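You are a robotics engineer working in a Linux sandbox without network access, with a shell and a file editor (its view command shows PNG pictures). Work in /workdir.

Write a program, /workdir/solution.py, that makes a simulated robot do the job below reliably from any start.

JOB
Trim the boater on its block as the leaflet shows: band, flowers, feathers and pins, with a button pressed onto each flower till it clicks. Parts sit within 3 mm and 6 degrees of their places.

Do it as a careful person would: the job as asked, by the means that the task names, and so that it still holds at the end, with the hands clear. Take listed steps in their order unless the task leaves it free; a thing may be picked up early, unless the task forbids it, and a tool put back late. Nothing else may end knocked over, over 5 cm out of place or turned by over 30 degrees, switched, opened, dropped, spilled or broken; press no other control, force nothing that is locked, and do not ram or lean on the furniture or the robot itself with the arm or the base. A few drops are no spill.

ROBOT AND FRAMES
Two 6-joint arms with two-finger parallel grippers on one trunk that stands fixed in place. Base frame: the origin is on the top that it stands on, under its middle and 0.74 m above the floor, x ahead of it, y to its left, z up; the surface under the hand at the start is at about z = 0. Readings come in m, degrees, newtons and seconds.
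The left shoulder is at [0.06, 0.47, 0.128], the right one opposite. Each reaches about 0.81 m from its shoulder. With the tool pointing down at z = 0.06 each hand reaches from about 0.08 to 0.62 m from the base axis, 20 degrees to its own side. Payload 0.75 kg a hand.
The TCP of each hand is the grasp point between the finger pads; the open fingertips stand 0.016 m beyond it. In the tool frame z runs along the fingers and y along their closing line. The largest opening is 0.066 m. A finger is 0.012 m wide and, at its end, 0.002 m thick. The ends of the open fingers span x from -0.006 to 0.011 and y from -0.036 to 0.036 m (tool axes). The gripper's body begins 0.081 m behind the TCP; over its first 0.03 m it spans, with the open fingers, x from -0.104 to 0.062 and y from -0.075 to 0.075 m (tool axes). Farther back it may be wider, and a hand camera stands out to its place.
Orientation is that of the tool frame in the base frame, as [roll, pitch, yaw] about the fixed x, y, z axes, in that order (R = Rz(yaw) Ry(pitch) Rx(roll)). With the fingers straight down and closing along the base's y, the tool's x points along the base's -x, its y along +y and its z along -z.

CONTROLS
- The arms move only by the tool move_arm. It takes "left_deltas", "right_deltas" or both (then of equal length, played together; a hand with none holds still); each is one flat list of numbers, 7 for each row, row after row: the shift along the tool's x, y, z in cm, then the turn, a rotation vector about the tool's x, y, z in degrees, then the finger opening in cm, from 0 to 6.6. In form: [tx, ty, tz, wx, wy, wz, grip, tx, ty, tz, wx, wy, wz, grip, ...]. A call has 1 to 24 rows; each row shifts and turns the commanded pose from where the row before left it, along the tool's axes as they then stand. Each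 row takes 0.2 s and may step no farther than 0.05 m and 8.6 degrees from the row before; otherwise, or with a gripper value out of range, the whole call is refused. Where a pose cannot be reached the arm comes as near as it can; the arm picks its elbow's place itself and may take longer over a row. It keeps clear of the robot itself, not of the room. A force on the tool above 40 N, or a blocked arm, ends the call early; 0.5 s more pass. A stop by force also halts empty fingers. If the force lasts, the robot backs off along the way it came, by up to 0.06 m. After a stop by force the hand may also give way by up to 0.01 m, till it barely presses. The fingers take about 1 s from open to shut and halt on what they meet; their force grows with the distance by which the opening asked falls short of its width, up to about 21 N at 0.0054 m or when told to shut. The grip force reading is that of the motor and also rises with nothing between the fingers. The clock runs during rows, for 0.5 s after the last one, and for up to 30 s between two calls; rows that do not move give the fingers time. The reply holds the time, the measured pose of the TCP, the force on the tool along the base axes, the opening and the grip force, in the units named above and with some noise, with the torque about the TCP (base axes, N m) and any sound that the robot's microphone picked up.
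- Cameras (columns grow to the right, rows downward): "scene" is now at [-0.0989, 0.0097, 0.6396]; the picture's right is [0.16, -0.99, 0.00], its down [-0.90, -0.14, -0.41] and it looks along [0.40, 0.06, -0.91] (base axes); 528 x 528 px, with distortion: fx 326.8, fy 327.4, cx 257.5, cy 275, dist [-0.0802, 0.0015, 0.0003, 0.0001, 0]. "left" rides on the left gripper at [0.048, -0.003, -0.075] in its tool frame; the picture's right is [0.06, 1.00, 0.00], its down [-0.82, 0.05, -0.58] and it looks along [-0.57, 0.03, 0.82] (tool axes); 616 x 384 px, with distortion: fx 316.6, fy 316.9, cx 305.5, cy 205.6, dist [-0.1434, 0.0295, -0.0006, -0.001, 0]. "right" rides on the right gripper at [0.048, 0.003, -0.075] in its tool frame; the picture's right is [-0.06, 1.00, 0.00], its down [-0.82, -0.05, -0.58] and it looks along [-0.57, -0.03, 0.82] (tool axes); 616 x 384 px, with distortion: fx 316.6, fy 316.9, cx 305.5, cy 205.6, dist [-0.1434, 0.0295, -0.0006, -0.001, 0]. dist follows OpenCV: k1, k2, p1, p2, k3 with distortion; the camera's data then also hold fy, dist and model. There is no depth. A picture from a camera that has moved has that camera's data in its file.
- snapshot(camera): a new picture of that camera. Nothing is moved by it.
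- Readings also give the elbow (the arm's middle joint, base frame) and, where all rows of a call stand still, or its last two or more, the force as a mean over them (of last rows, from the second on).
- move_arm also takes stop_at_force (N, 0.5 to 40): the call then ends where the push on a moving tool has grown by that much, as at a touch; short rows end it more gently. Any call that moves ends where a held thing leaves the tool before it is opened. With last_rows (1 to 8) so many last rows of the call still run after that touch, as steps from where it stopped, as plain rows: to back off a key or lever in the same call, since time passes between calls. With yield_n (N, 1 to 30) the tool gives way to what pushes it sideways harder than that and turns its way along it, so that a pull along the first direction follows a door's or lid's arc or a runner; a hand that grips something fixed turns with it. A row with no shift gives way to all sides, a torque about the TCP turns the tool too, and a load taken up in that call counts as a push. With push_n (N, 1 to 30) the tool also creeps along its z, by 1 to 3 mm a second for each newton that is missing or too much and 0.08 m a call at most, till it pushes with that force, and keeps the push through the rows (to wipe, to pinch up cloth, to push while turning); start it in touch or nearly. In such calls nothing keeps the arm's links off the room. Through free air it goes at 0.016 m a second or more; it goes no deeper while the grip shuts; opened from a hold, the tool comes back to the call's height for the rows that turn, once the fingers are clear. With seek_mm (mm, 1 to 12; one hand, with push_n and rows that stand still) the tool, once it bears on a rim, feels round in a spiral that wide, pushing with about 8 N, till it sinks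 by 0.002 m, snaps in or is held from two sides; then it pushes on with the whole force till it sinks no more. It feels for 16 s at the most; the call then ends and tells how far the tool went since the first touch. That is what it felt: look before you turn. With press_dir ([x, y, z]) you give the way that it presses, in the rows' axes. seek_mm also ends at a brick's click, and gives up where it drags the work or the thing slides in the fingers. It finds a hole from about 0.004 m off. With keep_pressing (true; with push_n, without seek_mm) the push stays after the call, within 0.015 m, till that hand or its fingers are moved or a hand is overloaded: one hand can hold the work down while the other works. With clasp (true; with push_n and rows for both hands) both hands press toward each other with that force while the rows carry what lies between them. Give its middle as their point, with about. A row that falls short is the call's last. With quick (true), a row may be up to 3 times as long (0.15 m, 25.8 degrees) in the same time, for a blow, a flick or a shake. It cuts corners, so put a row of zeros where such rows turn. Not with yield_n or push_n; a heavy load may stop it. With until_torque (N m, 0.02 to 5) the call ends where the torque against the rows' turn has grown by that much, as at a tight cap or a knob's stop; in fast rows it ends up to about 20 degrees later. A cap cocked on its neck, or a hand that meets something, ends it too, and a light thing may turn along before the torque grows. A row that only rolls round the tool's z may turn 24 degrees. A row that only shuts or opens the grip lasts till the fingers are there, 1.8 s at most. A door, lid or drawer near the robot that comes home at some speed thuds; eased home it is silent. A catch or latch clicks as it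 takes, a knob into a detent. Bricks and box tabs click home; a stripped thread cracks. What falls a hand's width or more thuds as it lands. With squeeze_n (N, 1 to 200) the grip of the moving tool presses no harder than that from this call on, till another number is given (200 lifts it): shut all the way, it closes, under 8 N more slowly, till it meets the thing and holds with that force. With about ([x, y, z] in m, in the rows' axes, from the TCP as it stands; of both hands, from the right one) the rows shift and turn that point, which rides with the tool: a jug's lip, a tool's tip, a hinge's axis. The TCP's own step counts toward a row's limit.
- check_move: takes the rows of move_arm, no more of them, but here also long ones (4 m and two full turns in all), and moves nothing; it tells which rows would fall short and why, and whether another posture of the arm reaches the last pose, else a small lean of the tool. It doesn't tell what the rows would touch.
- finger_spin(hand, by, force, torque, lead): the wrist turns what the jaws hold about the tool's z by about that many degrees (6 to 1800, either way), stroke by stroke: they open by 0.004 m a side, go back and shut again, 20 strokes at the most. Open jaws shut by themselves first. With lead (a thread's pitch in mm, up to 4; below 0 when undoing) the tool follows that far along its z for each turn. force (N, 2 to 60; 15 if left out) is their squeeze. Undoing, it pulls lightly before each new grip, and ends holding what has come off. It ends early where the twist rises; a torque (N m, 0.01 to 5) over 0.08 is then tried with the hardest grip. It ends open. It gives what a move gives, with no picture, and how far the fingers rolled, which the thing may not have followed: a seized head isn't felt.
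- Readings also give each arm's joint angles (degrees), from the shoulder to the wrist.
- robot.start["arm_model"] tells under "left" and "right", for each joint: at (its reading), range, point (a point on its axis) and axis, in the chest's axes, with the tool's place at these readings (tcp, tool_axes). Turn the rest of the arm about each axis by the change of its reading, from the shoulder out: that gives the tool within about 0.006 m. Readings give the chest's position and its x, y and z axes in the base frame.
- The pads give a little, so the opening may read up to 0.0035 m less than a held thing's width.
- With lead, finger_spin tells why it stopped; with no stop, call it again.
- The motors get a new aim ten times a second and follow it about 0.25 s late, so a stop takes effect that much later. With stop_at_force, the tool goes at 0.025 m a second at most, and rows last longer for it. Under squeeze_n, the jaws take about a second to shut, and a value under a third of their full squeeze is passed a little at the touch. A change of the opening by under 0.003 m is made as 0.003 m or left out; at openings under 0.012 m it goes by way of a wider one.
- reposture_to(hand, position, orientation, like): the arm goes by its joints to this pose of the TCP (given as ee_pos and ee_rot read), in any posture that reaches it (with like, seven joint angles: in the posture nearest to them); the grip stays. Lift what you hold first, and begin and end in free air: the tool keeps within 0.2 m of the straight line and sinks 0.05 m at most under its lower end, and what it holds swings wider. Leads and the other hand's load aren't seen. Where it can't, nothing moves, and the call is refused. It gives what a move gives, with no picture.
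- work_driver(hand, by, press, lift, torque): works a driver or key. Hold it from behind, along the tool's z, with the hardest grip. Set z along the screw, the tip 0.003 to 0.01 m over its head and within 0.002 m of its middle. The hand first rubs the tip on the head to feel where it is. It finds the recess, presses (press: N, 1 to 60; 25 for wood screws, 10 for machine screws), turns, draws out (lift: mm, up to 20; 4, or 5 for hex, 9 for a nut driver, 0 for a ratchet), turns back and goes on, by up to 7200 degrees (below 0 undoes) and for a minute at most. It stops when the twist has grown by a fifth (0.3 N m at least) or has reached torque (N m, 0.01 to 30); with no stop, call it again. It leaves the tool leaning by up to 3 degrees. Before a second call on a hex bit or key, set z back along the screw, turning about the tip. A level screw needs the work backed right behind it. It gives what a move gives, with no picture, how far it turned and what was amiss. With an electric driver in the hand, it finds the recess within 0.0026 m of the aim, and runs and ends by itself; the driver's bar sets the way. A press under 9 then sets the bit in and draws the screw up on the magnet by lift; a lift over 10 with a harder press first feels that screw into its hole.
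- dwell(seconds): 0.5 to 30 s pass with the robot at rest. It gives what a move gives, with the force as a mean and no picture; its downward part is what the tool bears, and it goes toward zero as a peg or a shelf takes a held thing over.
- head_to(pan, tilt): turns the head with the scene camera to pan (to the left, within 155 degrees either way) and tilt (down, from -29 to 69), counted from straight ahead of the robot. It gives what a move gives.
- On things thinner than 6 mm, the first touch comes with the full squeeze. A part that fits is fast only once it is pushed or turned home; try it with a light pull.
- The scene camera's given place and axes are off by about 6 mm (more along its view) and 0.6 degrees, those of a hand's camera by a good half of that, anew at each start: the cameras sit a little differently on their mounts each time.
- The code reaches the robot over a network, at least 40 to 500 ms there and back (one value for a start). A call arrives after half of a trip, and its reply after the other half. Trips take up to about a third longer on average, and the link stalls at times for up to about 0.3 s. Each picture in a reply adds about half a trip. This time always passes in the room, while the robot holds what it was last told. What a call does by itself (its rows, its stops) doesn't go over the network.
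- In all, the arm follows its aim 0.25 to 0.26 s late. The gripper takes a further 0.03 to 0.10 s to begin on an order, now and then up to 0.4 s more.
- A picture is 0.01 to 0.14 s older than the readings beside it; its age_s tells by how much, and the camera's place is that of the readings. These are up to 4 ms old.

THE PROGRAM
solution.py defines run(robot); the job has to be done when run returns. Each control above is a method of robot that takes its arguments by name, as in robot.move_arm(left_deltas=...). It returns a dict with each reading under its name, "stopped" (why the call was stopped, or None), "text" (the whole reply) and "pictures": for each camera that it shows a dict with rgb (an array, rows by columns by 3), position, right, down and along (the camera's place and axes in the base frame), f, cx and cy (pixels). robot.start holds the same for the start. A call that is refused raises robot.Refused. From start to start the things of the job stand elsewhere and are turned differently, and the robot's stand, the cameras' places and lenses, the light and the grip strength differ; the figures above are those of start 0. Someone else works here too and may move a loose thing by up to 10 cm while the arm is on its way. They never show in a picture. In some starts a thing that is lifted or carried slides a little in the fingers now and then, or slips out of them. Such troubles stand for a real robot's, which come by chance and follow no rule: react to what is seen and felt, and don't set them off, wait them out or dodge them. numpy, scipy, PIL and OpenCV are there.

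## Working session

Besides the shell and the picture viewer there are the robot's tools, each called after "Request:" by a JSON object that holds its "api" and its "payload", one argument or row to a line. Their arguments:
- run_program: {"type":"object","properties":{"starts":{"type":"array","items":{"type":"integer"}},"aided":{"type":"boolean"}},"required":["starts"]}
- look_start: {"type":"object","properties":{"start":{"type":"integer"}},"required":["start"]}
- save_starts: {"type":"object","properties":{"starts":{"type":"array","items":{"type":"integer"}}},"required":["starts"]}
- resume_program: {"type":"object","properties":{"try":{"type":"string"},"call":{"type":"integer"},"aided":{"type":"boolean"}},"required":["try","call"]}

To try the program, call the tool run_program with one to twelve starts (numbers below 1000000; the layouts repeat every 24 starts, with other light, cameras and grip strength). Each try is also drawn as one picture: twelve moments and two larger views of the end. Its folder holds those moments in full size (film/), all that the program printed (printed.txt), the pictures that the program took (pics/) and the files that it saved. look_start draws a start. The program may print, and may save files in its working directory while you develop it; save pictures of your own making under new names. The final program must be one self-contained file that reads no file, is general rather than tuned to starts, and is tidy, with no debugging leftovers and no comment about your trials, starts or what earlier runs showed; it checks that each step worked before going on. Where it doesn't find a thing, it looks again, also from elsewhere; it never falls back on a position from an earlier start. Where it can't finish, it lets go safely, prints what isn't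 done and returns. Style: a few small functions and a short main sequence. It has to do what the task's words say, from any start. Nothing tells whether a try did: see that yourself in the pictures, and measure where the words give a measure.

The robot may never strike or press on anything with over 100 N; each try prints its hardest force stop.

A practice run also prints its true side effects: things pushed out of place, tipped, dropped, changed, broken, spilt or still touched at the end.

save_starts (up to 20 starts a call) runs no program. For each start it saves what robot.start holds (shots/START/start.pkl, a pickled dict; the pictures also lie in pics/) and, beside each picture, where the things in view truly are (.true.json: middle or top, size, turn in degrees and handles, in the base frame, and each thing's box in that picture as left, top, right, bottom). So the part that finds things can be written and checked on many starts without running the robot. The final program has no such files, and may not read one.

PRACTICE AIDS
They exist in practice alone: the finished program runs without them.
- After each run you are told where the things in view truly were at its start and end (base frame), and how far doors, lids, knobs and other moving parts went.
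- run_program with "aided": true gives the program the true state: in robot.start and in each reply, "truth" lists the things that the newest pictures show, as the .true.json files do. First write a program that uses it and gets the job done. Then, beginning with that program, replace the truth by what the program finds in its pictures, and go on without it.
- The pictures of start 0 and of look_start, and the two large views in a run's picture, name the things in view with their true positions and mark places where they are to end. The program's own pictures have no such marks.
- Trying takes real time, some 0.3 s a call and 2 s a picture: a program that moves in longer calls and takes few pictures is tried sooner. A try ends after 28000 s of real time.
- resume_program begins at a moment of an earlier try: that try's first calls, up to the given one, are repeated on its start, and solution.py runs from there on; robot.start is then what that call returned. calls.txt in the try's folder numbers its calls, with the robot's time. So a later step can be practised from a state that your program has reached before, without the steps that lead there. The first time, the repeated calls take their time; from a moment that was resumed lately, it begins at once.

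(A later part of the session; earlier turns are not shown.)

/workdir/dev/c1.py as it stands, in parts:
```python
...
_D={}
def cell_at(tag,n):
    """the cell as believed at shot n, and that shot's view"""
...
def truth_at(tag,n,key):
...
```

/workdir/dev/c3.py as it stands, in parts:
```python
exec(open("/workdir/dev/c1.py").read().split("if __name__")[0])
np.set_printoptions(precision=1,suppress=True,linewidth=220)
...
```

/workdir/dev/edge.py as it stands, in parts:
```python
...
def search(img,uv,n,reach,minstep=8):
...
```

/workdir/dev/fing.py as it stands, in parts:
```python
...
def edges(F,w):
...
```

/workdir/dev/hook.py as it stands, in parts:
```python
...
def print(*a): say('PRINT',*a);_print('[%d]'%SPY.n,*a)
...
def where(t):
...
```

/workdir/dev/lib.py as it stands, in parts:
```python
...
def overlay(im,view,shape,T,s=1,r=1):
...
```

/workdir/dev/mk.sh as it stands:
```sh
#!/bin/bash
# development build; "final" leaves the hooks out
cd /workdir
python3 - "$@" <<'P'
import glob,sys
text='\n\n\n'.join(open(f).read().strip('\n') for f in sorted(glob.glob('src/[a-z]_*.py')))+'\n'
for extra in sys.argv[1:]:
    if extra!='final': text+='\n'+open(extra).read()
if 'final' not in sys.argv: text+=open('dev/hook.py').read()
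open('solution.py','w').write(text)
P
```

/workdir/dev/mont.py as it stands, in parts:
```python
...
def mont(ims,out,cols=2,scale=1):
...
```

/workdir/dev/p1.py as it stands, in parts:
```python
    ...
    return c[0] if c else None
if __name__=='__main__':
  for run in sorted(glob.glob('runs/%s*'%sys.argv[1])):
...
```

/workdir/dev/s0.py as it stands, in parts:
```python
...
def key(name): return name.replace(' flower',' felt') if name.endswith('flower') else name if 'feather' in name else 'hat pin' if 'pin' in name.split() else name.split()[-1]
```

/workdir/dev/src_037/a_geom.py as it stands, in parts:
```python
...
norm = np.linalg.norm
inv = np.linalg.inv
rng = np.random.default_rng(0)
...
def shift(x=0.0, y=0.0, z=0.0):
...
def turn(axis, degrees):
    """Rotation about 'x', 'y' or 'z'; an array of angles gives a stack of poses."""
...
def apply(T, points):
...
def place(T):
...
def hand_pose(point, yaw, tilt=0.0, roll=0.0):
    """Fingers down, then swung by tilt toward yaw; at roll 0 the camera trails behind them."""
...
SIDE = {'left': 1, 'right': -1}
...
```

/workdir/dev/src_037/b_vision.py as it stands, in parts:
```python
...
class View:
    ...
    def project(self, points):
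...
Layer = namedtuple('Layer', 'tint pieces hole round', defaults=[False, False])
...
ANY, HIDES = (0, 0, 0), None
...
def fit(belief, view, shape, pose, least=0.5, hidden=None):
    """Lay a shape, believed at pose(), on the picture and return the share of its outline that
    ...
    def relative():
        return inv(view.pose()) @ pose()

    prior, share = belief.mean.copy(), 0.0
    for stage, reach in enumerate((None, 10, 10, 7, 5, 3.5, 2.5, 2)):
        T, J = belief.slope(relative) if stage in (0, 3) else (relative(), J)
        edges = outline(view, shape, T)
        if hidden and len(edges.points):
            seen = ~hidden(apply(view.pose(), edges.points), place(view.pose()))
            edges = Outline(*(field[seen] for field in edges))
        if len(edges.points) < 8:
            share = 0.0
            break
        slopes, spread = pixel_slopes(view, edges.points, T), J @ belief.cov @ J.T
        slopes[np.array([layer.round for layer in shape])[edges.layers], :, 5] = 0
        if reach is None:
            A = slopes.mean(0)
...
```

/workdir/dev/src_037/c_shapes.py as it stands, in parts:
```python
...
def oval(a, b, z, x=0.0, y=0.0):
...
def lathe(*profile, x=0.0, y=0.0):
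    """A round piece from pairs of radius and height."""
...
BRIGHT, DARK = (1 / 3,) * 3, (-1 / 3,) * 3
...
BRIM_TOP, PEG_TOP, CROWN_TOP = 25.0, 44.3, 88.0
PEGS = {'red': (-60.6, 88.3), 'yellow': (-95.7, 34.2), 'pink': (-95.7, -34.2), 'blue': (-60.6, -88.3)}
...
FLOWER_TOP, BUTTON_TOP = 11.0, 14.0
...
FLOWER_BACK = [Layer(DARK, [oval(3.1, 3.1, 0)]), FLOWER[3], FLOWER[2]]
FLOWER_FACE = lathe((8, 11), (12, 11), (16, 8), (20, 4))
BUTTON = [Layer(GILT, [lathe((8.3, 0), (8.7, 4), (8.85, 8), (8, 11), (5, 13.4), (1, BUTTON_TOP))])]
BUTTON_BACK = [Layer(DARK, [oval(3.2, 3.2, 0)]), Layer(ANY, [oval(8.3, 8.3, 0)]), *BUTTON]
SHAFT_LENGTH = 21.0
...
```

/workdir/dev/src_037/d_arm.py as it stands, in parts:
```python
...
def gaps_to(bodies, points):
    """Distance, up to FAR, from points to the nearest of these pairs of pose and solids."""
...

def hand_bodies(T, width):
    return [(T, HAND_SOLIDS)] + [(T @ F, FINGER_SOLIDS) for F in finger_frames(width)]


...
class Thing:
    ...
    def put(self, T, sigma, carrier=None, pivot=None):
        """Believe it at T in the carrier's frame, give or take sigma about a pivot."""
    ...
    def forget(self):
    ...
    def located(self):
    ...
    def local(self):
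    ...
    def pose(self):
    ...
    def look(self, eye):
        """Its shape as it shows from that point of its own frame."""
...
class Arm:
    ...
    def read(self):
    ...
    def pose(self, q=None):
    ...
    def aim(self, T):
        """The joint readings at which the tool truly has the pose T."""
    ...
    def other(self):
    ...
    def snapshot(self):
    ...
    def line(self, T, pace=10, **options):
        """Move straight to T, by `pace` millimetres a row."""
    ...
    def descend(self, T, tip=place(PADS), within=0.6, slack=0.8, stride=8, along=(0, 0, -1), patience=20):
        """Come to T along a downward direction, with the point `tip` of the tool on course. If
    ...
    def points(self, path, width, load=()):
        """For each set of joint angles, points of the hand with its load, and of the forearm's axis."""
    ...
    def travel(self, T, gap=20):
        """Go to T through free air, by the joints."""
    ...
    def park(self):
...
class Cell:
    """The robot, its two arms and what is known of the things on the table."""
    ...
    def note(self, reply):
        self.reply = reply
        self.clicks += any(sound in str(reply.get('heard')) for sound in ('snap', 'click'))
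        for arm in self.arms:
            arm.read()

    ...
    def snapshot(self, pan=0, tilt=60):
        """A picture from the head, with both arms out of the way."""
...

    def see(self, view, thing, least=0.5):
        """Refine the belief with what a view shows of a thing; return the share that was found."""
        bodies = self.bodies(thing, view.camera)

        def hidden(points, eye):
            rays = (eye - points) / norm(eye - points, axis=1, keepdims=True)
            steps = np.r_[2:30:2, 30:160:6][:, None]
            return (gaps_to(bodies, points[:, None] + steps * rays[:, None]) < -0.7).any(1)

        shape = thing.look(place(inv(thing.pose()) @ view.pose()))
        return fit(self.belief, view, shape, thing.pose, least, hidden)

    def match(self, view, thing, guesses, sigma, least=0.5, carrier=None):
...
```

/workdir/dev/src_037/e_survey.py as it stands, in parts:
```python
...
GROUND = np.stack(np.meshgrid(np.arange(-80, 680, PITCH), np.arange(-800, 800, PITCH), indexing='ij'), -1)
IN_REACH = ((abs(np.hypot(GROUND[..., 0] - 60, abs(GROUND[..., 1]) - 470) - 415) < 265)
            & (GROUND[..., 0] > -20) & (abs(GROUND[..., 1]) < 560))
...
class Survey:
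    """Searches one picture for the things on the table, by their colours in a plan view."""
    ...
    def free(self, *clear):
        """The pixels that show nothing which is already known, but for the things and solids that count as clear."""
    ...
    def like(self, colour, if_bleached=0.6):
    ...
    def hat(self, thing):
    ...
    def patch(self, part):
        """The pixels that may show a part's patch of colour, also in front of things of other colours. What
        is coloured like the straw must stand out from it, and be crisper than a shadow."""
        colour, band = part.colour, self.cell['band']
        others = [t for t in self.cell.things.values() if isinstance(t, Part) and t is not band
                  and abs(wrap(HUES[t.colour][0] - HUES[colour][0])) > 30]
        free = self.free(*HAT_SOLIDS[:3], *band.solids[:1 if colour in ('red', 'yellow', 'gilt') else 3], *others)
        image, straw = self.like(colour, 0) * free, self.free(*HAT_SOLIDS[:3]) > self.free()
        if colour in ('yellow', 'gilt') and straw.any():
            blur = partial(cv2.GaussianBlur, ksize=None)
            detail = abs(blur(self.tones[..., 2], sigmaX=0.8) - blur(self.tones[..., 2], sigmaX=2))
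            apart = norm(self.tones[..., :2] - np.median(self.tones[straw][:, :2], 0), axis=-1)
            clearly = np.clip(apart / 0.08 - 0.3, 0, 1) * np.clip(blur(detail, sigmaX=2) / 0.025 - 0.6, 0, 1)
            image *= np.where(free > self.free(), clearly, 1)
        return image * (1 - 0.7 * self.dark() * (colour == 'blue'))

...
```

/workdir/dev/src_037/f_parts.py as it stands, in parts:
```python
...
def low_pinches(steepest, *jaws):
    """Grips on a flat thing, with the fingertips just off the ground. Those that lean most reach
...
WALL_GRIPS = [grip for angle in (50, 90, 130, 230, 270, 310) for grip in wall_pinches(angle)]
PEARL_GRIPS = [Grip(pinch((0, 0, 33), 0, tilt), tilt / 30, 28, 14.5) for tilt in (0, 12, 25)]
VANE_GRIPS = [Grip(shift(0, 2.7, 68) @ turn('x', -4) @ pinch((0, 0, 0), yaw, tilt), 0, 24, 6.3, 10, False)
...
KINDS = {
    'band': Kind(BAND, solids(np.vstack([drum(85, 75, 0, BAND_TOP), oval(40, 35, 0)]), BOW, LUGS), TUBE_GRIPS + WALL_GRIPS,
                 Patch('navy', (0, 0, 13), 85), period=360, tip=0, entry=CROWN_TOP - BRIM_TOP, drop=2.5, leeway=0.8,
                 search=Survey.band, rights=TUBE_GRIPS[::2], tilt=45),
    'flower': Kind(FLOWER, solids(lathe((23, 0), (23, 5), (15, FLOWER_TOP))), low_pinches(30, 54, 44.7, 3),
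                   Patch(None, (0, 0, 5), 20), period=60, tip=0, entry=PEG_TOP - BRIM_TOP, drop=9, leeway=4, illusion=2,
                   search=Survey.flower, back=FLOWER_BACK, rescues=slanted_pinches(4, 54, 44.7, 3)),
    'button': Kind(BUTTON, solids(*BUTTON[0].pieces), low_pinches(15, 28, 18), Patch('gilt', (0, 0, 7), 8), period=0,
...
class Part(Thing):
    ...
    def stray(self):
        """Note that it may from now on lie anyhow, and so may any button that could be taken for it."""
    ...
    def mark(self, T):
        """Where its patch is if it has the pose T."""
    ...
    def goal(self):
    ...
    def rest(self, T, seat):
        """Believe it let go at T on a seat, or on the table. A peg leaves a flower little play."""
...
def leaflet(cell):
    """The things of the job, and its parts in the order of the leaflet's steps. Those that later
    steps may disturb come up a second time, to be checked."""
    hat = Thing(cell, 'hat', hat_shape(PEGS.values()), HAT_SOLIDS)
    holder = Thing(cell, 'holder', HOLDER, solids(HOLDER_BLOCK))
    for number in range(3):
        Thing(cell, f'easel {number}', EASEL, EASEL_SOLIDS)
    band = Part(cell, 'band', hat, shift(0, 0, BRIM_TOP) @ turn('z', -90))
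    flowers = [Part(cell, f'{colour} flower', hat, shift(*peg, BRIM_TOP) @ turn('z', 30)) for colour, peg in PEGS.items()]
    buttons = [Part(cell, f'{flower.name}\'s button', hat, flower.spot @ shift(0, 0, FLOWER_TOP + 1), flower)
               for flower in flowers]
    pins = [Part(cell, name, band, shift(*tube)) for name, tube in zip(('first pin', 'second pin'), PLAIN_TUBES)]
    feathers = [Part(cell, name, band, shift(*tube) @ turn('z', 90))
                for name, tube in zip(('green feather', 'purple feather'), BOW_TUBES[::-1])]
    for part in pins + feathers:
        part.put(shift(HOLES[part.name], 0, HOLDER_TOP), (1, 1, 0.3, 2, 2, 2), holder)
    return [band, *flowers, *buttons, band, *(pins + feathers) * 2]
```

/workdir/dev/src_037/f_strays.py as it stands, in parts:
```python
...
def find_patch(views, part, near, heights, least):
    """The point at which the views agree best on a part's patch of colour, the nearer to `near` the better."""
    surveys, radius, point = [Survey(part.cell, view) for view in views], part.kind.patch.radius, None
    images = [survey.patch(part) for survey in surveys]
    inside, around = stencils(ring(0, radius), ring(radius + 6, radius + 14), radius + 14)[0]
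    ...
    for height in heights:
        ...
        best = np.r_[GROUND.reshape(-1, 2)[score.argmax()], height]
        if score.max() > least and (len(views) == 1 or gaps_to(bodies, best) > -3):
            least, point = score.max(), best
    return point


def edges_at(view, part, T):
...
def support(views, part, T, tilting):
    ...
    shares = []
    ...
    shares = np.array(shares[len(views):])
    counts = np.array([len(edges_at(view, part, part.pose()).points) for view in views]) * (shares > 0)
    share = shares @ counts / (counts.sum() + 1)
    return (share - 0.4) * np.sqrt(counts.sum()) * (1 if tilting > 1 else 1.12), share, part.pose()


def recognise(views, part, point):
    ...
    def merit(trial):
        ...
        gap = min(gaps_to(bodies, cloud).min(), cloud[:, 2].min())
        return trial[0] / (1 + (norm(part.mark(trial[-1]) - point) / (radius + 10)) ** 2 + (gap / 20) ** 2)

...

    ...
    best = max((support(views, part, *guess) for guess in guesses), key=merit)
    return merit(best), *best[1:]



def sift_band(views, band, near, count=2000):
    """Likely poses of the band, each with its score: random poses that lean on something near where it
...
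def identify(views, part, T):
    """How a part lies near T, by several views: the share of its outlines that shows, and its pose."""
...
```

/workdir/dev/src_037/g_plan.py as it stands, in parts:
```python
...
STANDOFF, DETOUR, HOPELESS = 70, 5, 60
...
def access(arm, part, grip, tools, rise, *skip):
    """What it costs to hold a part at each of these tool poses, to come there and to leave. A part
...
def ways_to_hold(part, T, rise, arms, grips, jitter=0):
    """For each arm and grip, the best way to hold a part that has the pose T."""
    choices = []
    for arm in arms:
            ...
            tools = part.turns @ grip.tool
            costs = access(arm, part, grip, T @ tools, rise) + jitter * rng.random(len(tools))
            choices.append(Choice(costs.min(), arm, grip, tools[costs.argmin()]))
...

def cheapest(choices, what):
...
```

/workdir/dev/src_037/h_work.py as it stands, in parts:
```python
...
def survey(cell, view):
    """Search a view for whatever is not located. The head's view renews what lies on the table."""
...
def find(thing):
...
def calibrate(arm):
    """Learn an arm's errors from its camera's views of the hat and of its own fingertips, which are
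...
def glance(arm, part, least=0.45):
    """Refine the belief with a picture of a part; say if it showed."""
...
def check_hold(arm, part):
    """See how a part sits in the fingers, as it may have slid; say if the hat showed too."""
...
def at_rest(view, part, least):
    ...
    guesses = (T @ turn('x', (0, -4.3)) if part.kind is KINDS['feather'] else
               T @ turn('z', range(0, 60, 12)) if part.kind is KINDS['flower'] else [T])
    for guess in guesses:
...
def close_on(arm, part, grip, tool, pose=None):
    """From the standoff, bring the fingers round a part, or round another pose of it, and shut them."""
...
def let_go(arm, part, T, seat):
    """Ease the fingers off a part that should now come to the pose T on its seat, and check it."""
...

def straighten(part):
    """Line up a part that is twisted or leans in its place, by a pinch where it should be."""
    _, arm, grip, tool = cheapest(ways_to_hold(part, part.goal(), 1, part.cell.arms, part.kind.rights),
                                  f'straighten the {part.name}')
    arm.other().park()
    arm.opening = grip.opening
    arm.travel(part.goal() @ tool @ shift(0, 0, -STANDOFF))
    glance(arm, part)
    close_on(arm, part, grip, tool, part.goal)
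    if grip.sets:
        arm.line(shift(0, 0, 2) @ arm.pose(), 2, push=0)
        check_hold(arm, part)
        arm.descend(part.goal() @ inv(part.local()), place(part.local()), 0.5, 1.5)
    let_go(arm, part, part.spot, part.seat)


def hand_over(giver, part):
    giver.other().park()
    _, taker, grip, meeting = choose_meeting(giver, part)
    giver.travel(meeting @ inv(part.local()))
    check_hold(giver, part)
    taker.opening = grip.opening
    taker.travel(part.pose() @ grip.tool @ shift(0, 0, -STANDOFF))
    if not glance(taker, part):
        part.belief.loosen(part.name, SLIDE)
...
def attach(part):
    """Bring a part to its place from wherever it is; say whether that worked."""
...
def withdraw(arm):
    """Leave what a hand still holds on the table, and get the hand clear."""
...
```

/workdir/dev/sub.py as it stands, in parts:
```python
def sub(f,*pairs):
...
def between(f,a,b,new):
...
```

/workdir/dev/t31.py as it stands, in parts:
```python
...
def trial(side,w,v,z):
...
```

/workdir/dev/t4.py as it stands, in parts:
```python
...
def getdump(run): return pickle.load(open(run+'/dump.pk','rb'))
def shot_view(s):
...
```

```bash
cd /workdir && cat > /tmp/e.py <<'E'
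exec(open('dev/sub.py').read())
sub('e_survey',"""IN_REACH = ((abs(np.hypot(GROUND[..., 0] - 60, abs(GROUND[..., 1]) - 470) - 415) < 265)""","""IN_REACH = ((abs(np.hypot(GROUND[..., 0] - 60, abs(GROUND[..., 1]) - 470) - 395) < 285)""")
sub('c_shapes',"""(5, 13.4), (1, BUTTON_TOP))])]
BUTTON_BACK = [Layer(DARK, [oval(3.2, 3.2, 0)]), Layer(ANY, [oval(8.3, 8.3, 0)]), *BUTTON]""","""(5, 13.4), (1, BUTTON_TOP))], round=True)]
BUTTON_BACK = [Layer(DARK, [oval(3.2, 3.2, 0)], round=True), Layer(ANY, [oval(8.3, 8.3, 0)], round=True), *BUTTON]""")
sub('d_arm',"""        self.clicks += any(sound in str(reply.get('heard')) for sound in ('snap', 'click'))
""","""        heard = str(reply.get('heard'))
        self.clicks += heard.count('snap') + heard.count('click') - heard.count('pop')
""")
sub('f_parts',"""    return [band, *flowers, *buttons, band, *(pins + feathers) * 2]""","""    return [band, *flowers, *buttons, *flowers, band, *(pins + feathers) * 2]""")
sub('f_parts',"""search=Survey.flower, back=FLOWER_BACK,""","""search=Survey.flower, rights=FLOWER_GRIPS, back=FLOWER_BACK,""",
 """lathe((23, 0), (23, 5), (15, FLOWER_TOP))), low_pinches(30, 54, 44.7, 3),""","""lathe((23, 0), (23, 5), (15, FLOWER_TOP))), FLOWER_GRIPS,""",
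 """PEARL_GRIPS = [""","""FLOWER_GRIPS = low_pinches(30, 54, 44.7, 3)
PEARL_GRIPS = [""")
E
python3 /tmp/e.py; cat dev/sub.py; grep -n "" runs/037_start138/log.txt | sed -n '/GRIP yellow flower /,$p' | cut -c1-215 | head -40
```

```text
def sub(f,*pairs):
    f='/workdir/'+(f if '/' in f else 'src/'+f+'.py');s=open(f).read()
    for a,b in zip(pairs[::2],pairs[1::2]):
        assert s.count(a)==1,(f,a,s.count(a));s=s.replace(a,b)
    open(f,'w').write(s)
def between(f,a,b,new):
    f='/workdir/'+(f if '/' in f else 'src/'+f+'.py');s=open(f).read();assert s.count(a)==1,a;i=s.index(a);j=s.index(b,i) if b else len(s)
    open(f,'w').write(s[:i]+new+s[j:])
60:[133] GRIP yellow flower right 0 3.6
61:[136]    colour yellow flower red 0.00 yellow 0.95 pink 0.00 blue 0.00
62:[136]    first r 1.00(0.9) 0.00(0.0) 0.00(0.0) 0.99(1.8) 0.96(1.7) 1.00(2.2) yellow flower [ 341.2 -305.3    0.1] yaw 18.1 tilt 0.0 TRUE [ 343. -306.    6.] -102.0 0
63:[136] GRIP yellow flower right 0 3.3
64:[138]    glance r 0.00(0.0) 0.00(0.0) 0.00(0.0) 0.98(0.4) yellow flower [ 341.2 -305.3    0.1] yaw 18.2 tilt 0.0 TRUE [ 343. -306.    6.] -102.0 0
65:[143]    descend left -0.8 [-0.5 -0.3  0.8  0.  -0.5 -0.3] [0.2, -0.1, 3.6]
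66:[144]  closed 38.6 [ 0.2  0.   1.7  0.   0.3 -0.2]
67:[147]    hold r 1.00(0.6) 0.00(0.0) 0.00(0.0) 0.91(1.1) yellow flower [ 340.6 -307.    73.6] yaw 77.3 tilt 1.3 TRUE [ 343. -308.   79.] -103.0 0 | in hand [-0.1  0.1  2.1 -0.2  1.6 -0.2] w38.4
68:[150]   !! move_arm stopped in row 6 (right hand): the held thing left the tool; the commanded pose is now the
69:[150] PRINT the right arm was stopped: stopped in row 6 (right hand): the held thing left the tool; the commanded pose is now the measured one; trying again
70:[157]    rest 1.00(1.0) 0.93(0.5) 0.83(0.4) 0.32(0.0) yellow flower [242.2  53.3  24.8] yaw 78.2 tilt 0.1 TRUE [246.  51.  45.] -22.0 46 off [ 0.  0.  0.  0.  0. 48.]
71:[162]    rest 1.00(0.4) 0.73(0.1) 0.94(0.5) 0.46(0.0) yellow flower [242.2  53.5  24.7] yaw 54.1 tilt 0.1 TRUE [246.  51.  45.] -22.0 46 off [ 0.  0.  0. -0. -0. 24.]
72:[164]    rest 0.99(0.5) 0.96(0.1) 0.82(0.4) 0.27(0.0) yellow flower [242.2  53.4  24.7] yaw 66.0 tilt 0.1 TRUE [246.  51.  45.] -22.0 46 off [ 0. -0. -0. -0. -0. 36.]
73:[164] PRINT the yellow flower is not where it was; trying again
74:[168] survey hath(338,19) holh(428,311) eas0(671,311) eas1(490,-649) eas2(492,-143) yelf? pinf(121,4) bluf(237,-267) redb(335,-235) yelb(401,-306) pinb(62,-132) blub(432,-148)
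75:[168]   patch 1 [272.  64.  25.]
76:[168]   trace yellow flower [269.1  63.5  25. ] yaw 66.0 tilt 0.1 TRUE [246.  51.  45.] -22.0 46
77:[175]   patch 3 [268.  38.  20.]
78:[175]   recognised 0.78 [270.   40.1  28.3] tilt 67
79:[175]  EXAMINED yellow flower [270.   40.1  28.3] yaw 69.3 tilt 67.3 TRUE [246.  51.  45.] -22.0 46
80:[175] PRINT there is no way to take the yellow flower; trying again
81:[179] survey hath(338,19) holh(428,312) eas0(671,311) eas1(489,-649) eas2(492,-143) yelf? pinf(121,4) bluf(237,-267) redb(335,-235) yelb(400,-306) pinb(62,-132) blub(432,-148)
82:[179]   patch 1 [286.  62.  25.]
83:[179]   trace yellow flower [263.4  59.7  53.1] yaw 69.3 tilt 67.3 TRUE [246.  51.  45.] -22.0 46
84:[187]   patch 3 [274. -22.  45.]
85:[187]   recognised 0.90 [285.2  -8.8  32.3] tilt 135
86:[187]  EXAMINED yellow flower [285.2  -8.8  32.3] yaw -62.7 tilt 135.5 TRUE [246.  51.  45.] -22.0 46
87:[187] PRINT there is no way to take the yellow flower; trying again
88:[190] survey hath(338,20) holh(429,312) eas0(671,311) eas1(489,-649) eas2(492,-143) yelf? pinf(121,4) bluf(238,-267) redb(334,-235) yelb(62,-132) pinb(400,-306) blub(432,-148)
89:[190]   patch 1 [294. -14.  25.]
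90:[190]   trace yellow flower [272.7 -11.8  68.6] yaw -62.7 tilt 135.5 TRUE [246.  51.  45.] -22.0 46
91:[198]   patch 3 [282. -10.  25.]
92:[198]   recognised 0.99 [286.1 -12.8  11. ] tilt 45
93:[198]  EXAMINED yellow flower [286.1 -12.8  11. ] yaw -67.3 tilt 45.1 TRUE [246.  51.  45.] -22.0 46
94:[198] PRINT there is no way to take the yellow flower; trying again
95:[201] survey hath(337,20) holh(430,313) eas0(671,311) eas1(489,-649) eas2(492,-143) yelf? pinf(121,4) bluf(237,-267) redb(334,-235) yelb(62,-132) pinb(400,-306) blub(432,-148)
96:[201]   patch 1 [292. -16.  25.]
97:[201]   trace yellow flower [267.4 -16.6  56.5] yaw -67.3 tilt 45.1 TRUE [246.  51.  45.] -22.0 46
98:[209]   patch 3 [282. -10.  25.]
99:[209]   recognised 0.89 [284.3 -21.   15.7] tilt 50
```

```bash
cd /workdir && python3 dev/t4.py 037_start138 171,173,175 3 "(150,60,470,330)" 2 n
```

```text
(no output)
```

View /workdir/pics/a.png

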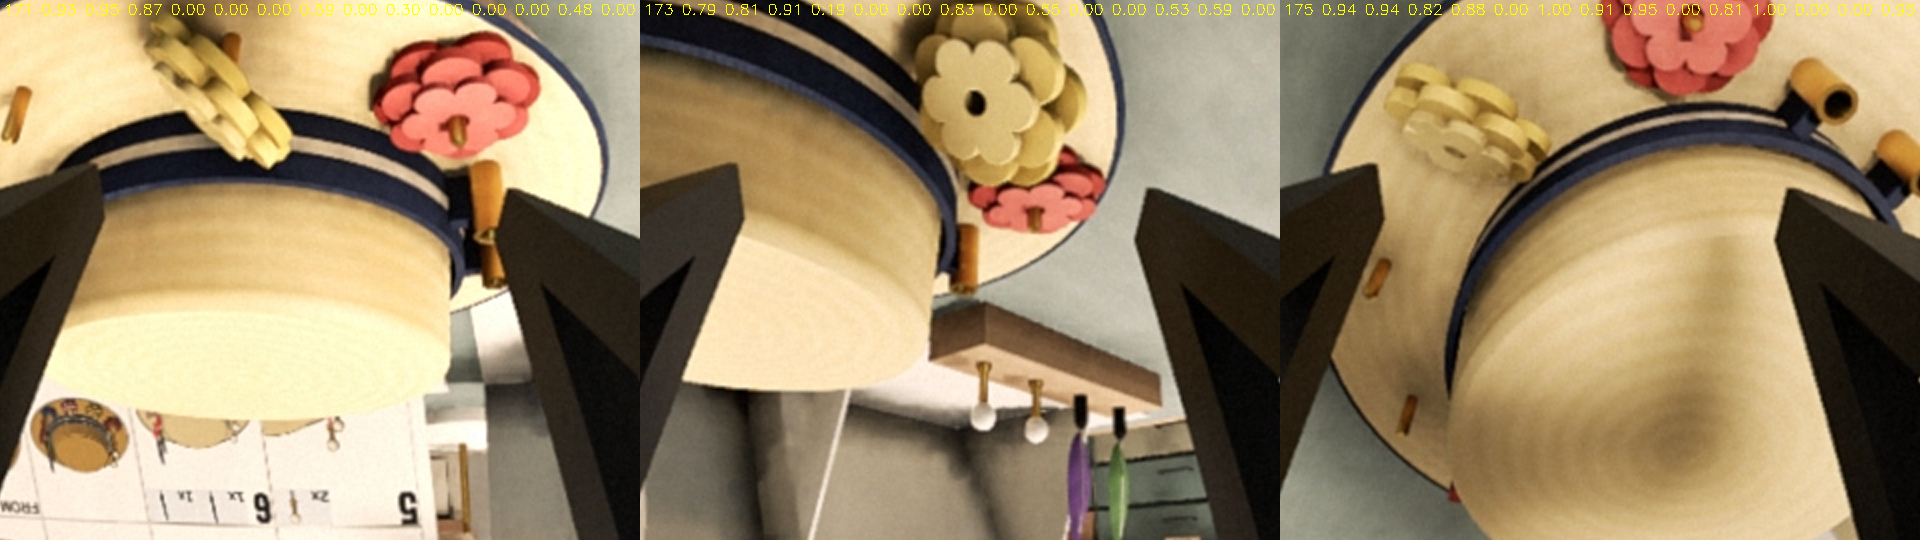

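```bash
cd /workdir && cat dev/s1.sh; cat dev/s1.py; cat dev/x2.py; ls runs/033*/strays.pk | wc -l; grep -c "recognised" runs/03[3-7]*/log.txt | grep -v ":0"
```

```text
cd /workdir
(python3 dev/s1.py $1 a > /tmp/a.txt 2>&1 &  python3 dev/s1.py $2 b > /tmp/b.txt 2>&1; wait); cat /tmp/a.txt /tmp/b.txt | awk '{ if ($6<0.85 || $0 ~ /button|pin|feather/) print }'; python3 -c "
import cv2,numpy as np
a,b=cv2.imread('pics/a.png'),cv2.imread('pics/b.png');w=max(a.shape[1],b.shape[1]);cv2.imwrite('pics/a.png',np.vstack([np.pad(x,((0,0),(0,w-x.shape[1]),(0,0))) for x in (a,b)]))"
exec(open('dev/s0.py').read())
MID={'band':(4.4,0,13),'flower':(0,0,5.5),'button':(0,0,7),'pin':(0,0,10.3),'feather':(0,1.4,41.5)}
ims=[];only=sys.argv[1].split(',') if len(sys.argv)>1 else None
for r,K in stray_sets():
  names={k['what'][0]:k['what'][1] for k in K if isinstance(k['what'],tuple)}
  for name,c in names.items():
    kind=name.split()[-1];ks=[k for k in K if isinstance(k['what'],tuple) and k['what'][0]==name];k=ks[0]
    if only and kind not in only: continue
    cell,v=rebuild(k);views=[v]+[rebuild(x)[1] for x in ks[1:]]
    for x in views: x.camera=cell.arms[0]
    cell.bodies=lambda *skip:[(t.pose(),t.solids) for t in cell.things.values() if t.located() and t not in skip]
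    hat=[t for t in k['truth'] if 'boater' in t['name']][0];g=np.r_[(place(cell['hat'].pose())-np.array(hat['centre'])*1e3)[:2],0]
    for o,oc in names.items():
        if 'button' in o and norm(oc-c)>1: cell[o].put(shift(*oc+g-(0,0,7)),np.ones(6))
    p=cell[name];p.forget();p.lost=c+g+(10,-10,0)
    t=min((t for t in k['truth'] if key(name) in t['name']),key=lambda t:norm(np.array(t['centre'])*1e3-c),default=None)
    t0=time.time();pt=find_patch(views,p,p.lost,range(5,120,5),.04)
    if pt is None: print(r,name,'nothing');continue
    sh,T=identify(views,p,shift(*p.lost)@shift(*-np.array(p.kind.patch.middle)));d=apply(T,[MID[kind]])[0]-c-g
    print(r[-3:],k['n'],name[:3],kind,'share %.2f'%sh,'off',d.round(0),'tilt %d true %s'%(np.degrees(np.arccos(np.clip(T[2,2],-1,1))),t and t['tilt']),'%.0fs'%(time.time()-t0))
    if sh<.8 or norm(d)>4:
      for v in views:
        im=big(v,2);overlay(im,v,p.look(place(inv(T)@v.pose())),T,2,1)
        dots(im,v.project([pt]),(255,0,255),2,4)
        h={'band':300,'feather':220}.get(kind,130)
        im=cv2.resize(cv2.getRectSubPix(im,(2*h,2*h),tuple(map(float,2*v.project([c+g])[0]))),(220,220),interpolation=cv2.INTER_AREA)
        cv2.putText(im,'%s %d %.2f'%(r[-3:],k['n'],sh),(3,14),0,.45,(0,255,255),1);ims.append(im)
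mont(ims,'pics/%s.png'%(sys.argv[2] if len(sys.argv)>2 else 'a'),8)
exec(open('/workdir/dev/b1.py').read())
for st,n0,n1,name,pt,ty,tt in ((213,306,319,'yellow',(251,-11,46),79,114),(216,190,203,'yellow',(228,97,51),78,31),(211,120,126,'red',(330,-48,94),0,0),(215,186,192,'red',(224,-78,47),0,0)):
    D=getdump(rundir('035_start%d'%st));S=[s for s in D['shots'] if n0<s['n']<=n1];replies={n:o for n,_,_,o in D['log'] if 'left_ee_pos' in o}
    hat=[f['world'] for s in S for f in s['fits'] if len(f['shape'])==3 and f['shape'][0][0] is None and f['share']>.5][-1]
    easels=[f['world'] for s in D['shots'][:3] for f in s['fits'] if len(f['shape'])==1 and len(f['shape'][0][1])==2]
    def mk(s):
        r=Fake();r.start=replies[max(n for n in replies if n<=s['n'])];cell=Cell(r);leaflet(cell);cell.belief.cov*=0
        for t in cell.things.values(): t.forget()
        cell['hat'].put(hat,(.3,)*3+(.1,)*3)
        for k,T in enumerate(easels[:3]): cell[f'easel {k}'].put(T,(.3,)*3+(.1,)*3)
        for k in ['band']+['red flower']*(name!='red'): cell[k].put(cell[k].spot,(.3,)*6,cell['hat'])
        v=shot_view(s);v.camera=next((a for a in cell.arms if a.side==s['side']),None);return cell,v
    cell,v=mk(S[0]);p=cell[name+' flower'];p.lost=shift(*pt)@shift(15,10,50);trace(v,p);print(st,'true',pt,ty,tt,'trace',p.located() and place(p.pose()))
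    if len(S)>3:
        cell=mk(S[-1])[0];views=[mk(s)[1] for s in S[-3:]]
        for v in views: v.camera=cell.arms[S[-1]['side']=='right']
        p=cell[name+' flower'];t=time.time();sh,T=identify(views,p,shift(*pt));print('  %.2f'%sh,p.mark(T),'%.0f %.0f'%(heading(T),np.degrees(np.arccos(T[2,2]))),'%.0fs'%(time.time()-t))
6
runs/034_start214/log.txt:1
runs/034_start216/log.txt:5
runs/034_start217/log.txt:5
runs/035_start210/log.txt:7
runs/035_start211/log.txt:9
runs/035_start212/log.txt:1
runs/035_start213/log.txt:12
runs/035_start214/log.txt:6
runs/035_start215/log.txt:12
runs/035_start216/log.txt:11
runs/035_start217/log.txt:3
runs/037_start138/log.txt:6
runs/037_start139/log.txt:2
```

```bash
cd /workdir && cat > dev/c2.py <<'E'
exec(open('/workdir/dev/c1.py').read())
import re
MID={'band':(4.4,0,13),'flower':(0,0,5.5),'button':(0,0,7),'pin':(0,0,10.3),'feather':(0,1.4,41.5)}
def cases(pattern,kinds,every=False):
    for run in sorted(glob.glob('/workdir/runs/%s*'%pattern)):
        tag=run.split('/')[-1];L=open(run+'/log.txt').read().split('\n');seen=[]
        for k,l in enumerate(L):
            if 'recognised' not in l: continue
            n=int(l[1:].split(']')[0]);name=re.search(r'trace (.*?) [\[?]|rest .*\) (\D*?) \[',[x for x in L[:k] if ' trace ' in x][-1]).group(1)
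            if name.split()[-1] not in kinds: continue
            cell,v=cell_at(tag,[s['n'] for s in (_D.get(run) or _D.setdefault(run,getdump(run)))['shots'] if s['n']<=n][-1])
            S=[s for s in _D[run]['shots'] if s['n']<=n][-3:];p=cell[name]
            if not p.located(): continue
            T=p.pose();hat=truth_at(tag,n,'boater')[0];g=np.r_[(place(cell['hat'].pose())-np.array(hat['centre'])*1e3)[:2],0]
            t=min(truth_at(tag,n,key(name)),key=lambda t:norm(np.array(t['centre'])*1e3-place(T)));c=np.array(t['centre'])*1e3+g
            if not every and any(m==name and norm(c-x)<4 for m,x in seen): continue
            seen.append((name,c));views=[shot_view(s) for s in S]
            for x in views: x.camera=v.camera
            p.stray();p.forget();yield tag,n,cell,p,views,T,c,t
        _D.pop(run,None)
if __name__=='__main__':
  ims=[]
  for tag,n,cell,p,views,T0,c,t in cases(sys.argv[1],sys.argv[2].split(','),len(sys.argv)>4):
    t0=time.time();pt=find_patch(views,p,p.mark(T0),range(5,130,5),.04);sh,T=identify(views,p,T0);d=apply(T,[MID[p.name.split()[-1]]])[0]-c
    print(tag,n,p.name,'guess',(p.mark(T0)-c).round(),'patch',None if pt is None else (np.reshape(pt,(-1,3))-c).round().tolist(),'share %.2f'%sh,'off',d.round(0),'tilt %d true %s'%(np.degrees(np.arccos(np.clip(T[2,2],-1,1))),t['tilt']),'%.0fs'%(time.time()-t0),'BAD'*bool(norm(d)>5),flush=True)
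    if sh<.8 or norm(d)>4:
      for v in views:
        im=big(v,2);overlay(im,v,p.look(place(inv(T)@v.pose())),T,2,1)
        h={'band':300,'feather':220}.get(p.name.split()[-1],130)
        im=cv2.resize(cv2.getRectSubPix(im,(2*h,2*h),tuple(map(float,2*v.project([c])[0]))),(220,220),interpolation=cv2.INTER_AREA)
        cv2.putText(im,'%s %d %.2f'%(tag[-3:],n,sh),(3,14),0,.45,(0,255,255),1);ims.append(im)
  if ims: mont(ims,'pics/%s.png'%(sys.argv[3] if len(sys.argv)>3 else 'a'),6)
E
cat > /tmp/q.py <<'E'
__name__='x';exec(open('/workdir/dev/c2.py').read())
ims=[]
for tag,n,cell,p,views,T0,c,t in cases('037_start138',['flower']):
    for v in views:
        S=Survey(cell,v);ims+=[big(v),cv2.cvtColor((255*S.patch(p)).astype(np.uint8),cv2.COLOR_GRAY2BGR),cv2.cvtColor((255*S.like('yellow',0)).astype(np.uint8),cv2.COLOR_GRAY2BGR)]
mont(ims,'pics/a.png',3)
E
python3 /tmp/q.py
```

```text
(no output)
```

View /workdir/pics/a.png

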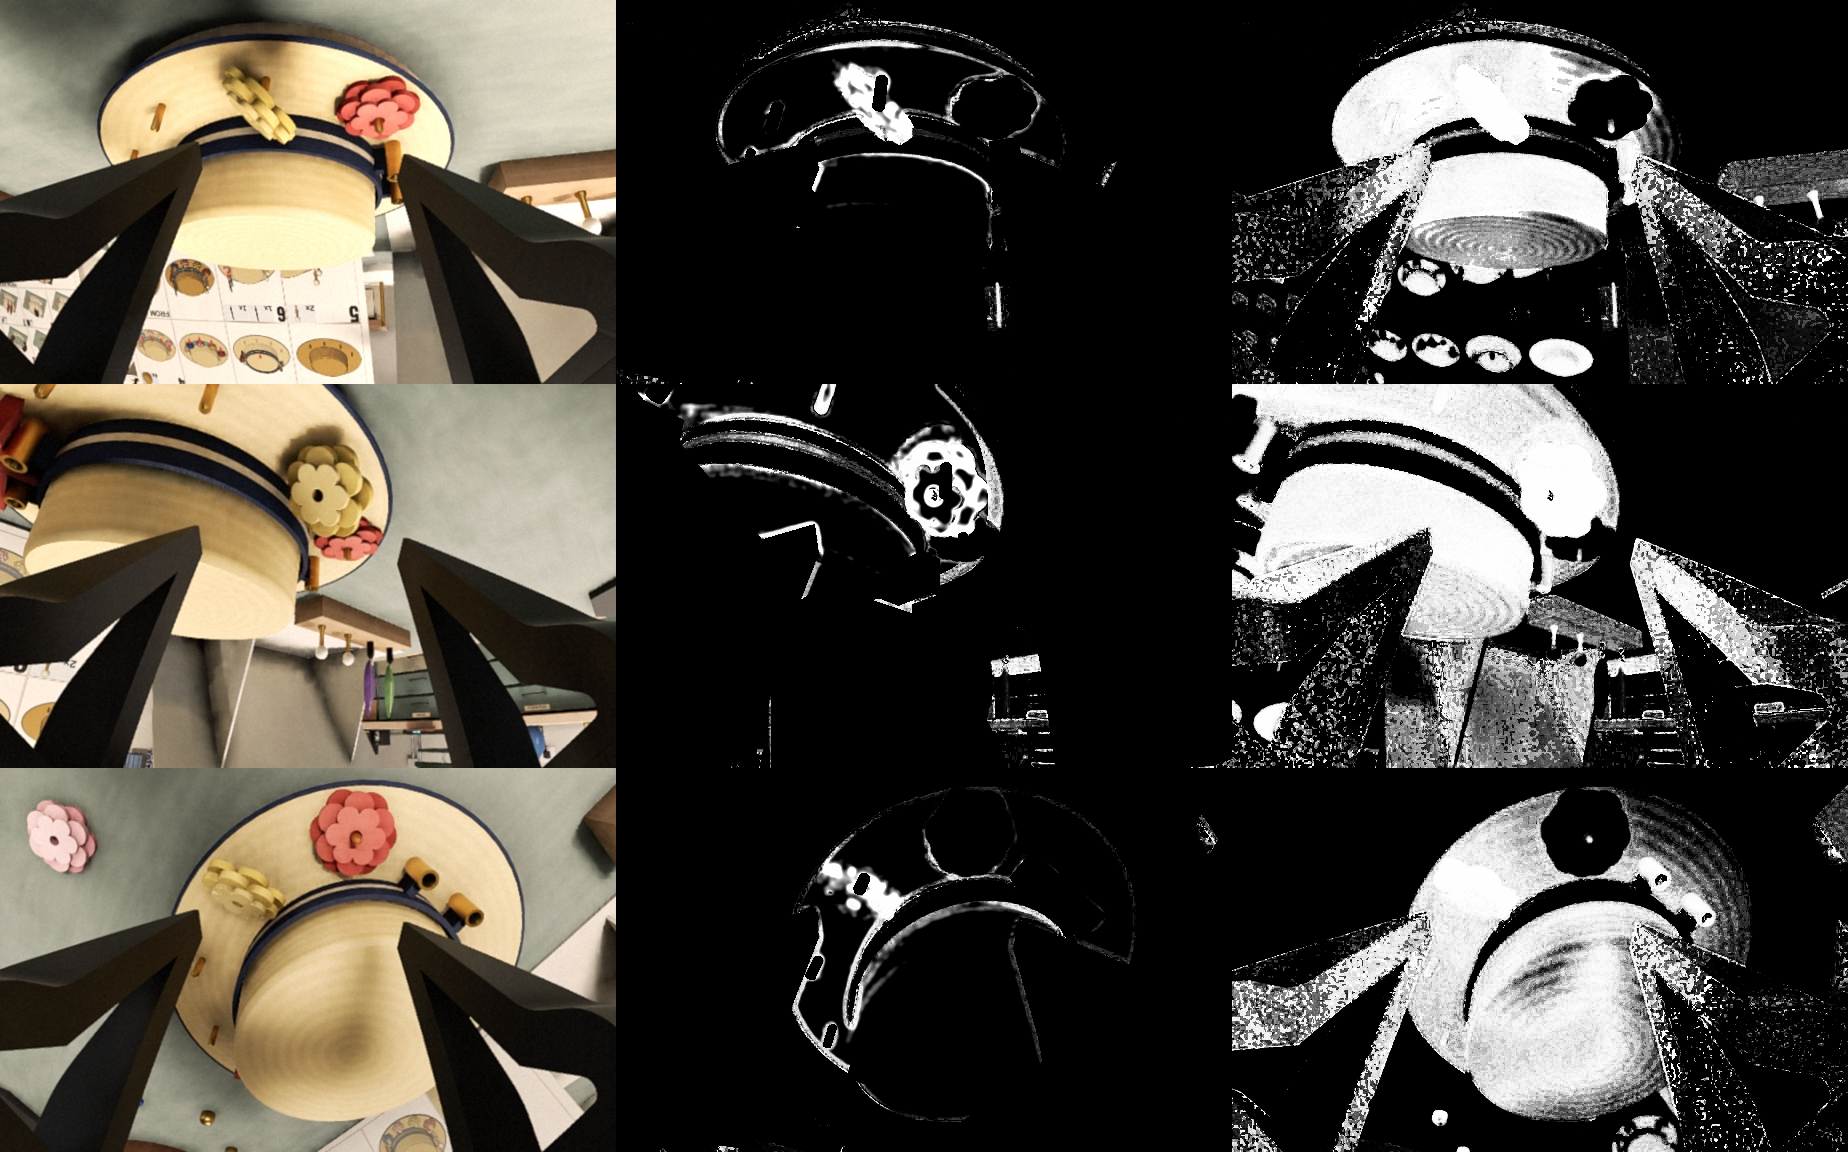

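```bash
cd /workdir && cat > /tmp/e.py <<'E'
exec(open('dev/sub.py').read())
sub('e_survey',"""            image *= np.where(free > self.free(), clearly, 1)
""","""            inner = cv2.erode(blur(image, sigmaX=0.8), np.ones((7, 7) if self.view.camera else (3, 3)))
            image = np.where(free > self.free(), inner * clearly, image)
""")
sub('d_arm',"""    def see(self, view, thing, least=0.5):
        \"\"\"Refine the belief with what a view shows of a thing; return the share that was found.\"\"\"
        bodies = self.bodies(thing, view.camera)

        def hidden(points, eye):
            rays = (eye - points) / norm(eye - points, axis=1, keepdims=True)
            steps = np.r_[2:30:2, 30:160:6][:, None]
            return (gaps_to(bodies, points[:, None] + steps * rays[:, None]) < -0.7).any(1)

        shape = thing.look(place(inv(thing.pose()) @ view.pose()))
        return fit(self.belief, view, shape, thing.pose, least, hidden)
""","""    def see(self, view, thing, least=0.5):
        \"\"\"Refine the belief with what a view shows of a thing; return the share that was found.\"\"\"
        shape = thing.look(place(inv(thing.pose()) @ view.pose()))
        return fit(self.belief, view, shape, thing.pose, least, partial(hides, self.bodies(thing, view.camera), view))
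""","""def hand_bodies(T, width):""","""def hides(bodies, view, points):
    \"\"\"Which of these points of the camera's frame lie behind the bodies.\"\"\"
    rays = -points / norm(points, axis=1, keepdims=True)
    along = points[:, None] + np.r_[2:30:2, 30:160:6][:, None] * rays[:, None]
    return (gaps_to(bodies, apply(view.pose(), along)) < -0.7).any(1)


def hand_bodies(T, width):""")
sub('b_vision',"""seen = ~hidden(apply(view.pose(), edges.points), place(view.pose()))""","""seen = ~hidden(edges.points)""")
sub('f_strays',"""gaps_to(bodies, best) > -3):""","""gaps_to(bodies, best + [(0, 0, 0), (0, 0, 5)]).min() > -3):""",
"""    counts = np.array([len(edges_at(view, part, part.pose()).points) for view in views]) * (shares > 0)
""","""    bodies = part.cell.bodies(*part.cell.arms, part)
    outlines = [np.reshape(edges_at(view, part, part.pose()).points, (-1, 3)) for view in views]
    counts = np.array([np.sum(~hides(bodies, *seen)) for seen in zip(views, outlines)]) * (shares > 0)
""",
"""        return trial[0] / (1 + (norm(part.mark(trial[-1]) - point) / (radius + 10)) ** 2 + (gap / 20) ** 2)""",
"""        astray = norm(part.mark(trial[-1]) - point) / (radius + 10)
        return trial[0] / (1 + astray ** 2 + (gap / (20 if gap > 0 else 10)) ** 2)""",
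"""    return merit(best), *best[1:]



""","""    return merit(best), *best[1:]


""")
E
python3 /tmp/e.py; (python3 dev/c2.py 037 flower,button,pin,feather a every > /tmp/a.txt 2>&1 & python3 dev/x2.py > /tmp/b.txt 2>&1; wait); cat /tmp/a.txt /tmp/b.txt
```

```text
037_start138 175 yellow flower guess [ 27.  13. -15.] patch [[-0.0, 5.0, 0.0]] share 0.85 off [ 1. -0.  1.] tilt 45 true 46 57s 
037_start138 187 yellow flower guess [26.  8. 10.] patch [[-0.0, 1.0, 0.0]] share 0.78 off [ 1. -0.  0.] tilt 44 true 46 123s 
037_start138 198 yellow flower guess [ 28. -64.  20.] patch [[-2.0, -5.0, 10.0]] share 0.93 off [ 1. -1.  1.] tilt 45 true 46 37s 
037_start138 209 yellow flower guess [ 29. -66.  15.] patch [[-2.0, -5.0, 10.0]] share 0.93 off [ 0. -0.  0.] tilt 45 true 46 34s 
037_start138 220 yellow flower guess [ 29. -64.  15.] patch [[-1.0, -1.0, 5.0]] share 0.93 off [ 0. -0.  1.] tilt 45 true 46 34s 
037_start138 231 yellow flower guess [ 28. -64.  20.] patch [[-1.0, -3.0, 5.0]] share 0.93 off [ 1. -1.  1.] tilt 45 true 46 35s 
213 true (251, -11, 46) 79 114 trace [250.6 -19.6  40. ]
  0.89 [257.3 -12.2  45.9] 125 114 50s
216 true (228, 97, 51) 78 31 trace [224.8  86.5  30. ]
  0.94 [231.   99.2  51. ] -102 31 64s
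211 true (330, -48, 94) 0 0 trace [336.2 -46.8  85. ]
215 true (224, -78, 47) 0 0 trace [217.9 -75.4  40. ]
```

```bash
cd /workdir && cat > dev/g1.py <<'E'
__name__='x';exec(open('/workdir/dev/c2.py').read())
cell,v=cell_at('037_start138',175);H=cell['hat'].pose();names=list(PEGS);R=np.random.default_rng(1)
for a in cell.arms: a.q=a.aim(hand_pose((200,490*SIDE[a.side],260),0))
def sample(kind):
    while 1:
        k=R.integers(4);p=cell[names[k]+' flower']
        for j,c in enumerate(names):
            f=cell[c+' flower']
            f.put(f.spot,(.3,)*6,cell['hat']) if j<k else f.forget()
        spin=turn('z',R.uniform(0,60));flip=shift(0,0,11)@turn('x',180) if 'down' in kind else np.eye(4)
        if 'peg' in kind:
            tilt=R.uniform(40,60);peg=PEGS[names[R.integers(k,4)]]
            T=H@shift(*peg,BRIM_TOP)@turn('z',R.uniform(0,360))@shift(-19.3/np.tan(np.radians(tilt)),R.normal(0,6),0)@turn('y',-tilt)@shift(23,0,0)@flip@spin
        elif 'band' in kind:
            tilt=R.uniform(35,85);a=R.uniform(100,260);r=1/np.hypot(np.cos(np.radians(a))/75,np.sin(np.radians(a))/85)
            T=H@turn('z',a)@shift(r+1+26/np.tan(np.radians(tilt)),0,BRIM_TOP)@turn('z',180)@turn('y',-tilt)@shift(23,0,0)@flip@spin
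        elif 'flat' in kind:
            T=H@turn('z',R.uniform(80,280))@shift(R.uniform(100,125),0,BRIM_TOP)@flip@spin
        elif 'edge' in kind:
            tilt=R.uniform(35,70);a=R.uniform(100,260);r=1/np.hypot(np.cos(np.radians(a))/127,np.sin(np.radians(a))/137)
            T=H@turn('z',a)@shift(r+1+25/np.tan(np.radians(tilt)),0,0)@turn('z',180)@turn('y',-tilt)@shift(23,0,0)@flip@spin
        pts=apply(T,np.vstack([p.cloud,oval(12,12,5),oval(17,17,3),oval(6,6,5)]))
        if gaps_to(cell.bodies(*cell.arms,p),pts).min()>-1.5: p.put(T,(1,)*6);p.stray();return p
for kind in sys.argv[1].split(','):
    out=[]
    for _ in range(12):
        p=sample(kind);t=time.time();C=ways_to_hold(p,p.pose(),0,cell.arms,p.grips);b=min(C,key=lambda c:c.cost)
        out.append('%.0f(%d)'%(b.cost,[k for k,g in enumerate(p.grips) if g is b.grip][0]))
    print(kind,*out,'%.1fs'%(time.time()-t),flush=True)
E
python3 dev/g1.py peg,pegdown,flat,flatdown > /tmp/a.txt 2>&1 & python3 dev/g1.py band,banddown,edge,edgedown > /tmp/b.txt 2>&1; wait; cat /tmp/a.txt /tmp/b.txt
```

```text
peg 2(2) 11(8) 10(8) 2(5) 2(2) 3(6) 6(8) 10(4) 3(6) 11(5) 1(0) 21(10) 0.4s
pegdown 6(8) 13(9) 21(11) 11(9) 17(9) 12(10) 12(10) 9(9) 10(8) 18(9) 21(9) 12(10) 0.4s
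flat 6(0) 3(1) 3(0) 3(0) 4(1) 3(0) 3(0) 3(0) 4(2) 3(0) 3(0) 3(0) 0.6s
flatdown 20(10) 19(10) 25(11) 18(10) 18(10) 18(10) 19(10) 18(10) 22(10) 22(11) 18(10) 20(10) 0.2s
band 2(2) 4(3) 4(3) 6(7) 1(0) 2(2) 11(3) 9(6) 4(7) 5(1) 3(3) 2(1) 0.5s
banddown 19(11) 13(10) 17(11) 25(11) 21(10) 16(10) 24(11) 12(10) 13(10) 18(11) 12(10) 17(11) 0.4s
edge 1(0) 3(5) 4(3) 3(3) 1(1) 2(0) 3(6) 1(1) 2(5) 1(1) 2(5) 2(1) 0.3s
edgedown 12(10) 13(10) 17(11) 12(10) 12(10) 17(11) 12(10) 17(11) 12(10) 14(10) 16(11) 12(10) 0.3s
```

```bash
cd /workdir && cat > /tmp/e.py <<'E'
exec(open('dev/sub.py').read())
between('h_work','def straighten(part):','def hand_over(',
'''def straighten(part):
    """Line up a part that is twisted or leans in its place. A pinch where it should be does that,
    but a flower is taken as it lies and turned on its peg."""
    flower = part.kind is KINDS['flower']
    start = part.pose if flower else part.goal
    ways = ways_to_hold(part, np.array([[start()], [part.goal()]]), 1, part.cell.arms, part.kind.rights)
    _, arm, grip, tool = cheapest(ways, f'straighten the {part.name}')
    arm.other().park()
    arm.opening = grip.opening
    arm.travel(start() @ tool @ shift(0, 0, -STANDOFF))
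    glance(arm, part)
    close_on(arm, part, grip, tool, start)
    if flower:
        for _ in range(2):
            check_hold(arm, part)
            arm.line(part.goal() @ inv(part.local()), 2, push=0)
    elif grip.sets:
        arm.line(shift(0, 0, 2) @ arm.pose(), 2, push=0)
        check_hold(arm, part)
        arm.descend(part.goal() @ inv(part.local()), place(part.local()), 0.5, 1.5)
    let_go(arm, part, part.spot, part.seat)


''')
sub('h_work',"T @ turn('z', range(0, 60, 12)) if","T @ turn('z', range(-24, 30, 12)) if")
sub('g_plan','''    """For each arm and grip, the best way to hold a part that has the pose T."""''','''    """For each arm and grip, the best way to hold a part that has the pose T, or each of a column of poses."""''',
"costs = access(arm, part, grip, T @ tools, rise) + jitter * rng.random(len(tools))","costs = np.atleast_2d(access(arm, part, grip, T @ tools, rise)).max(0) + jitter * rng.random(len(tools))")
sub('f_parts',"rights=FLOWER_GRIPS,","rights=FLOWER_GRIPS[:3],")
E
python3 /tmp/e.py; cat > dev/m5.py <<'E'

def run(robot):
    cell = Cell(robot);parts = leaflet(cell);find(cell['hat'])
    for p in parts[:6]: p.rest(p.spot,p.seat)
    for arm in cell.arms[::-1]: calibrate(arm)
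    survey(cell, cell.snapshot())
    for p in parts[:5]: attach(p)
    for arm in cell.arms: withdraw(arm)
E
dev/mk.sh dev/m5.py; sed -n 418,423p runs/037_start139/calls.txt | cut -c1-150
```

```text
418 749.5 s move_arm
419 750.6 s move_arm
420 751.8 s move_arm
421 754.6 s move_arm
422 757.2 s move_arm
423 757.3 s snapshot
```

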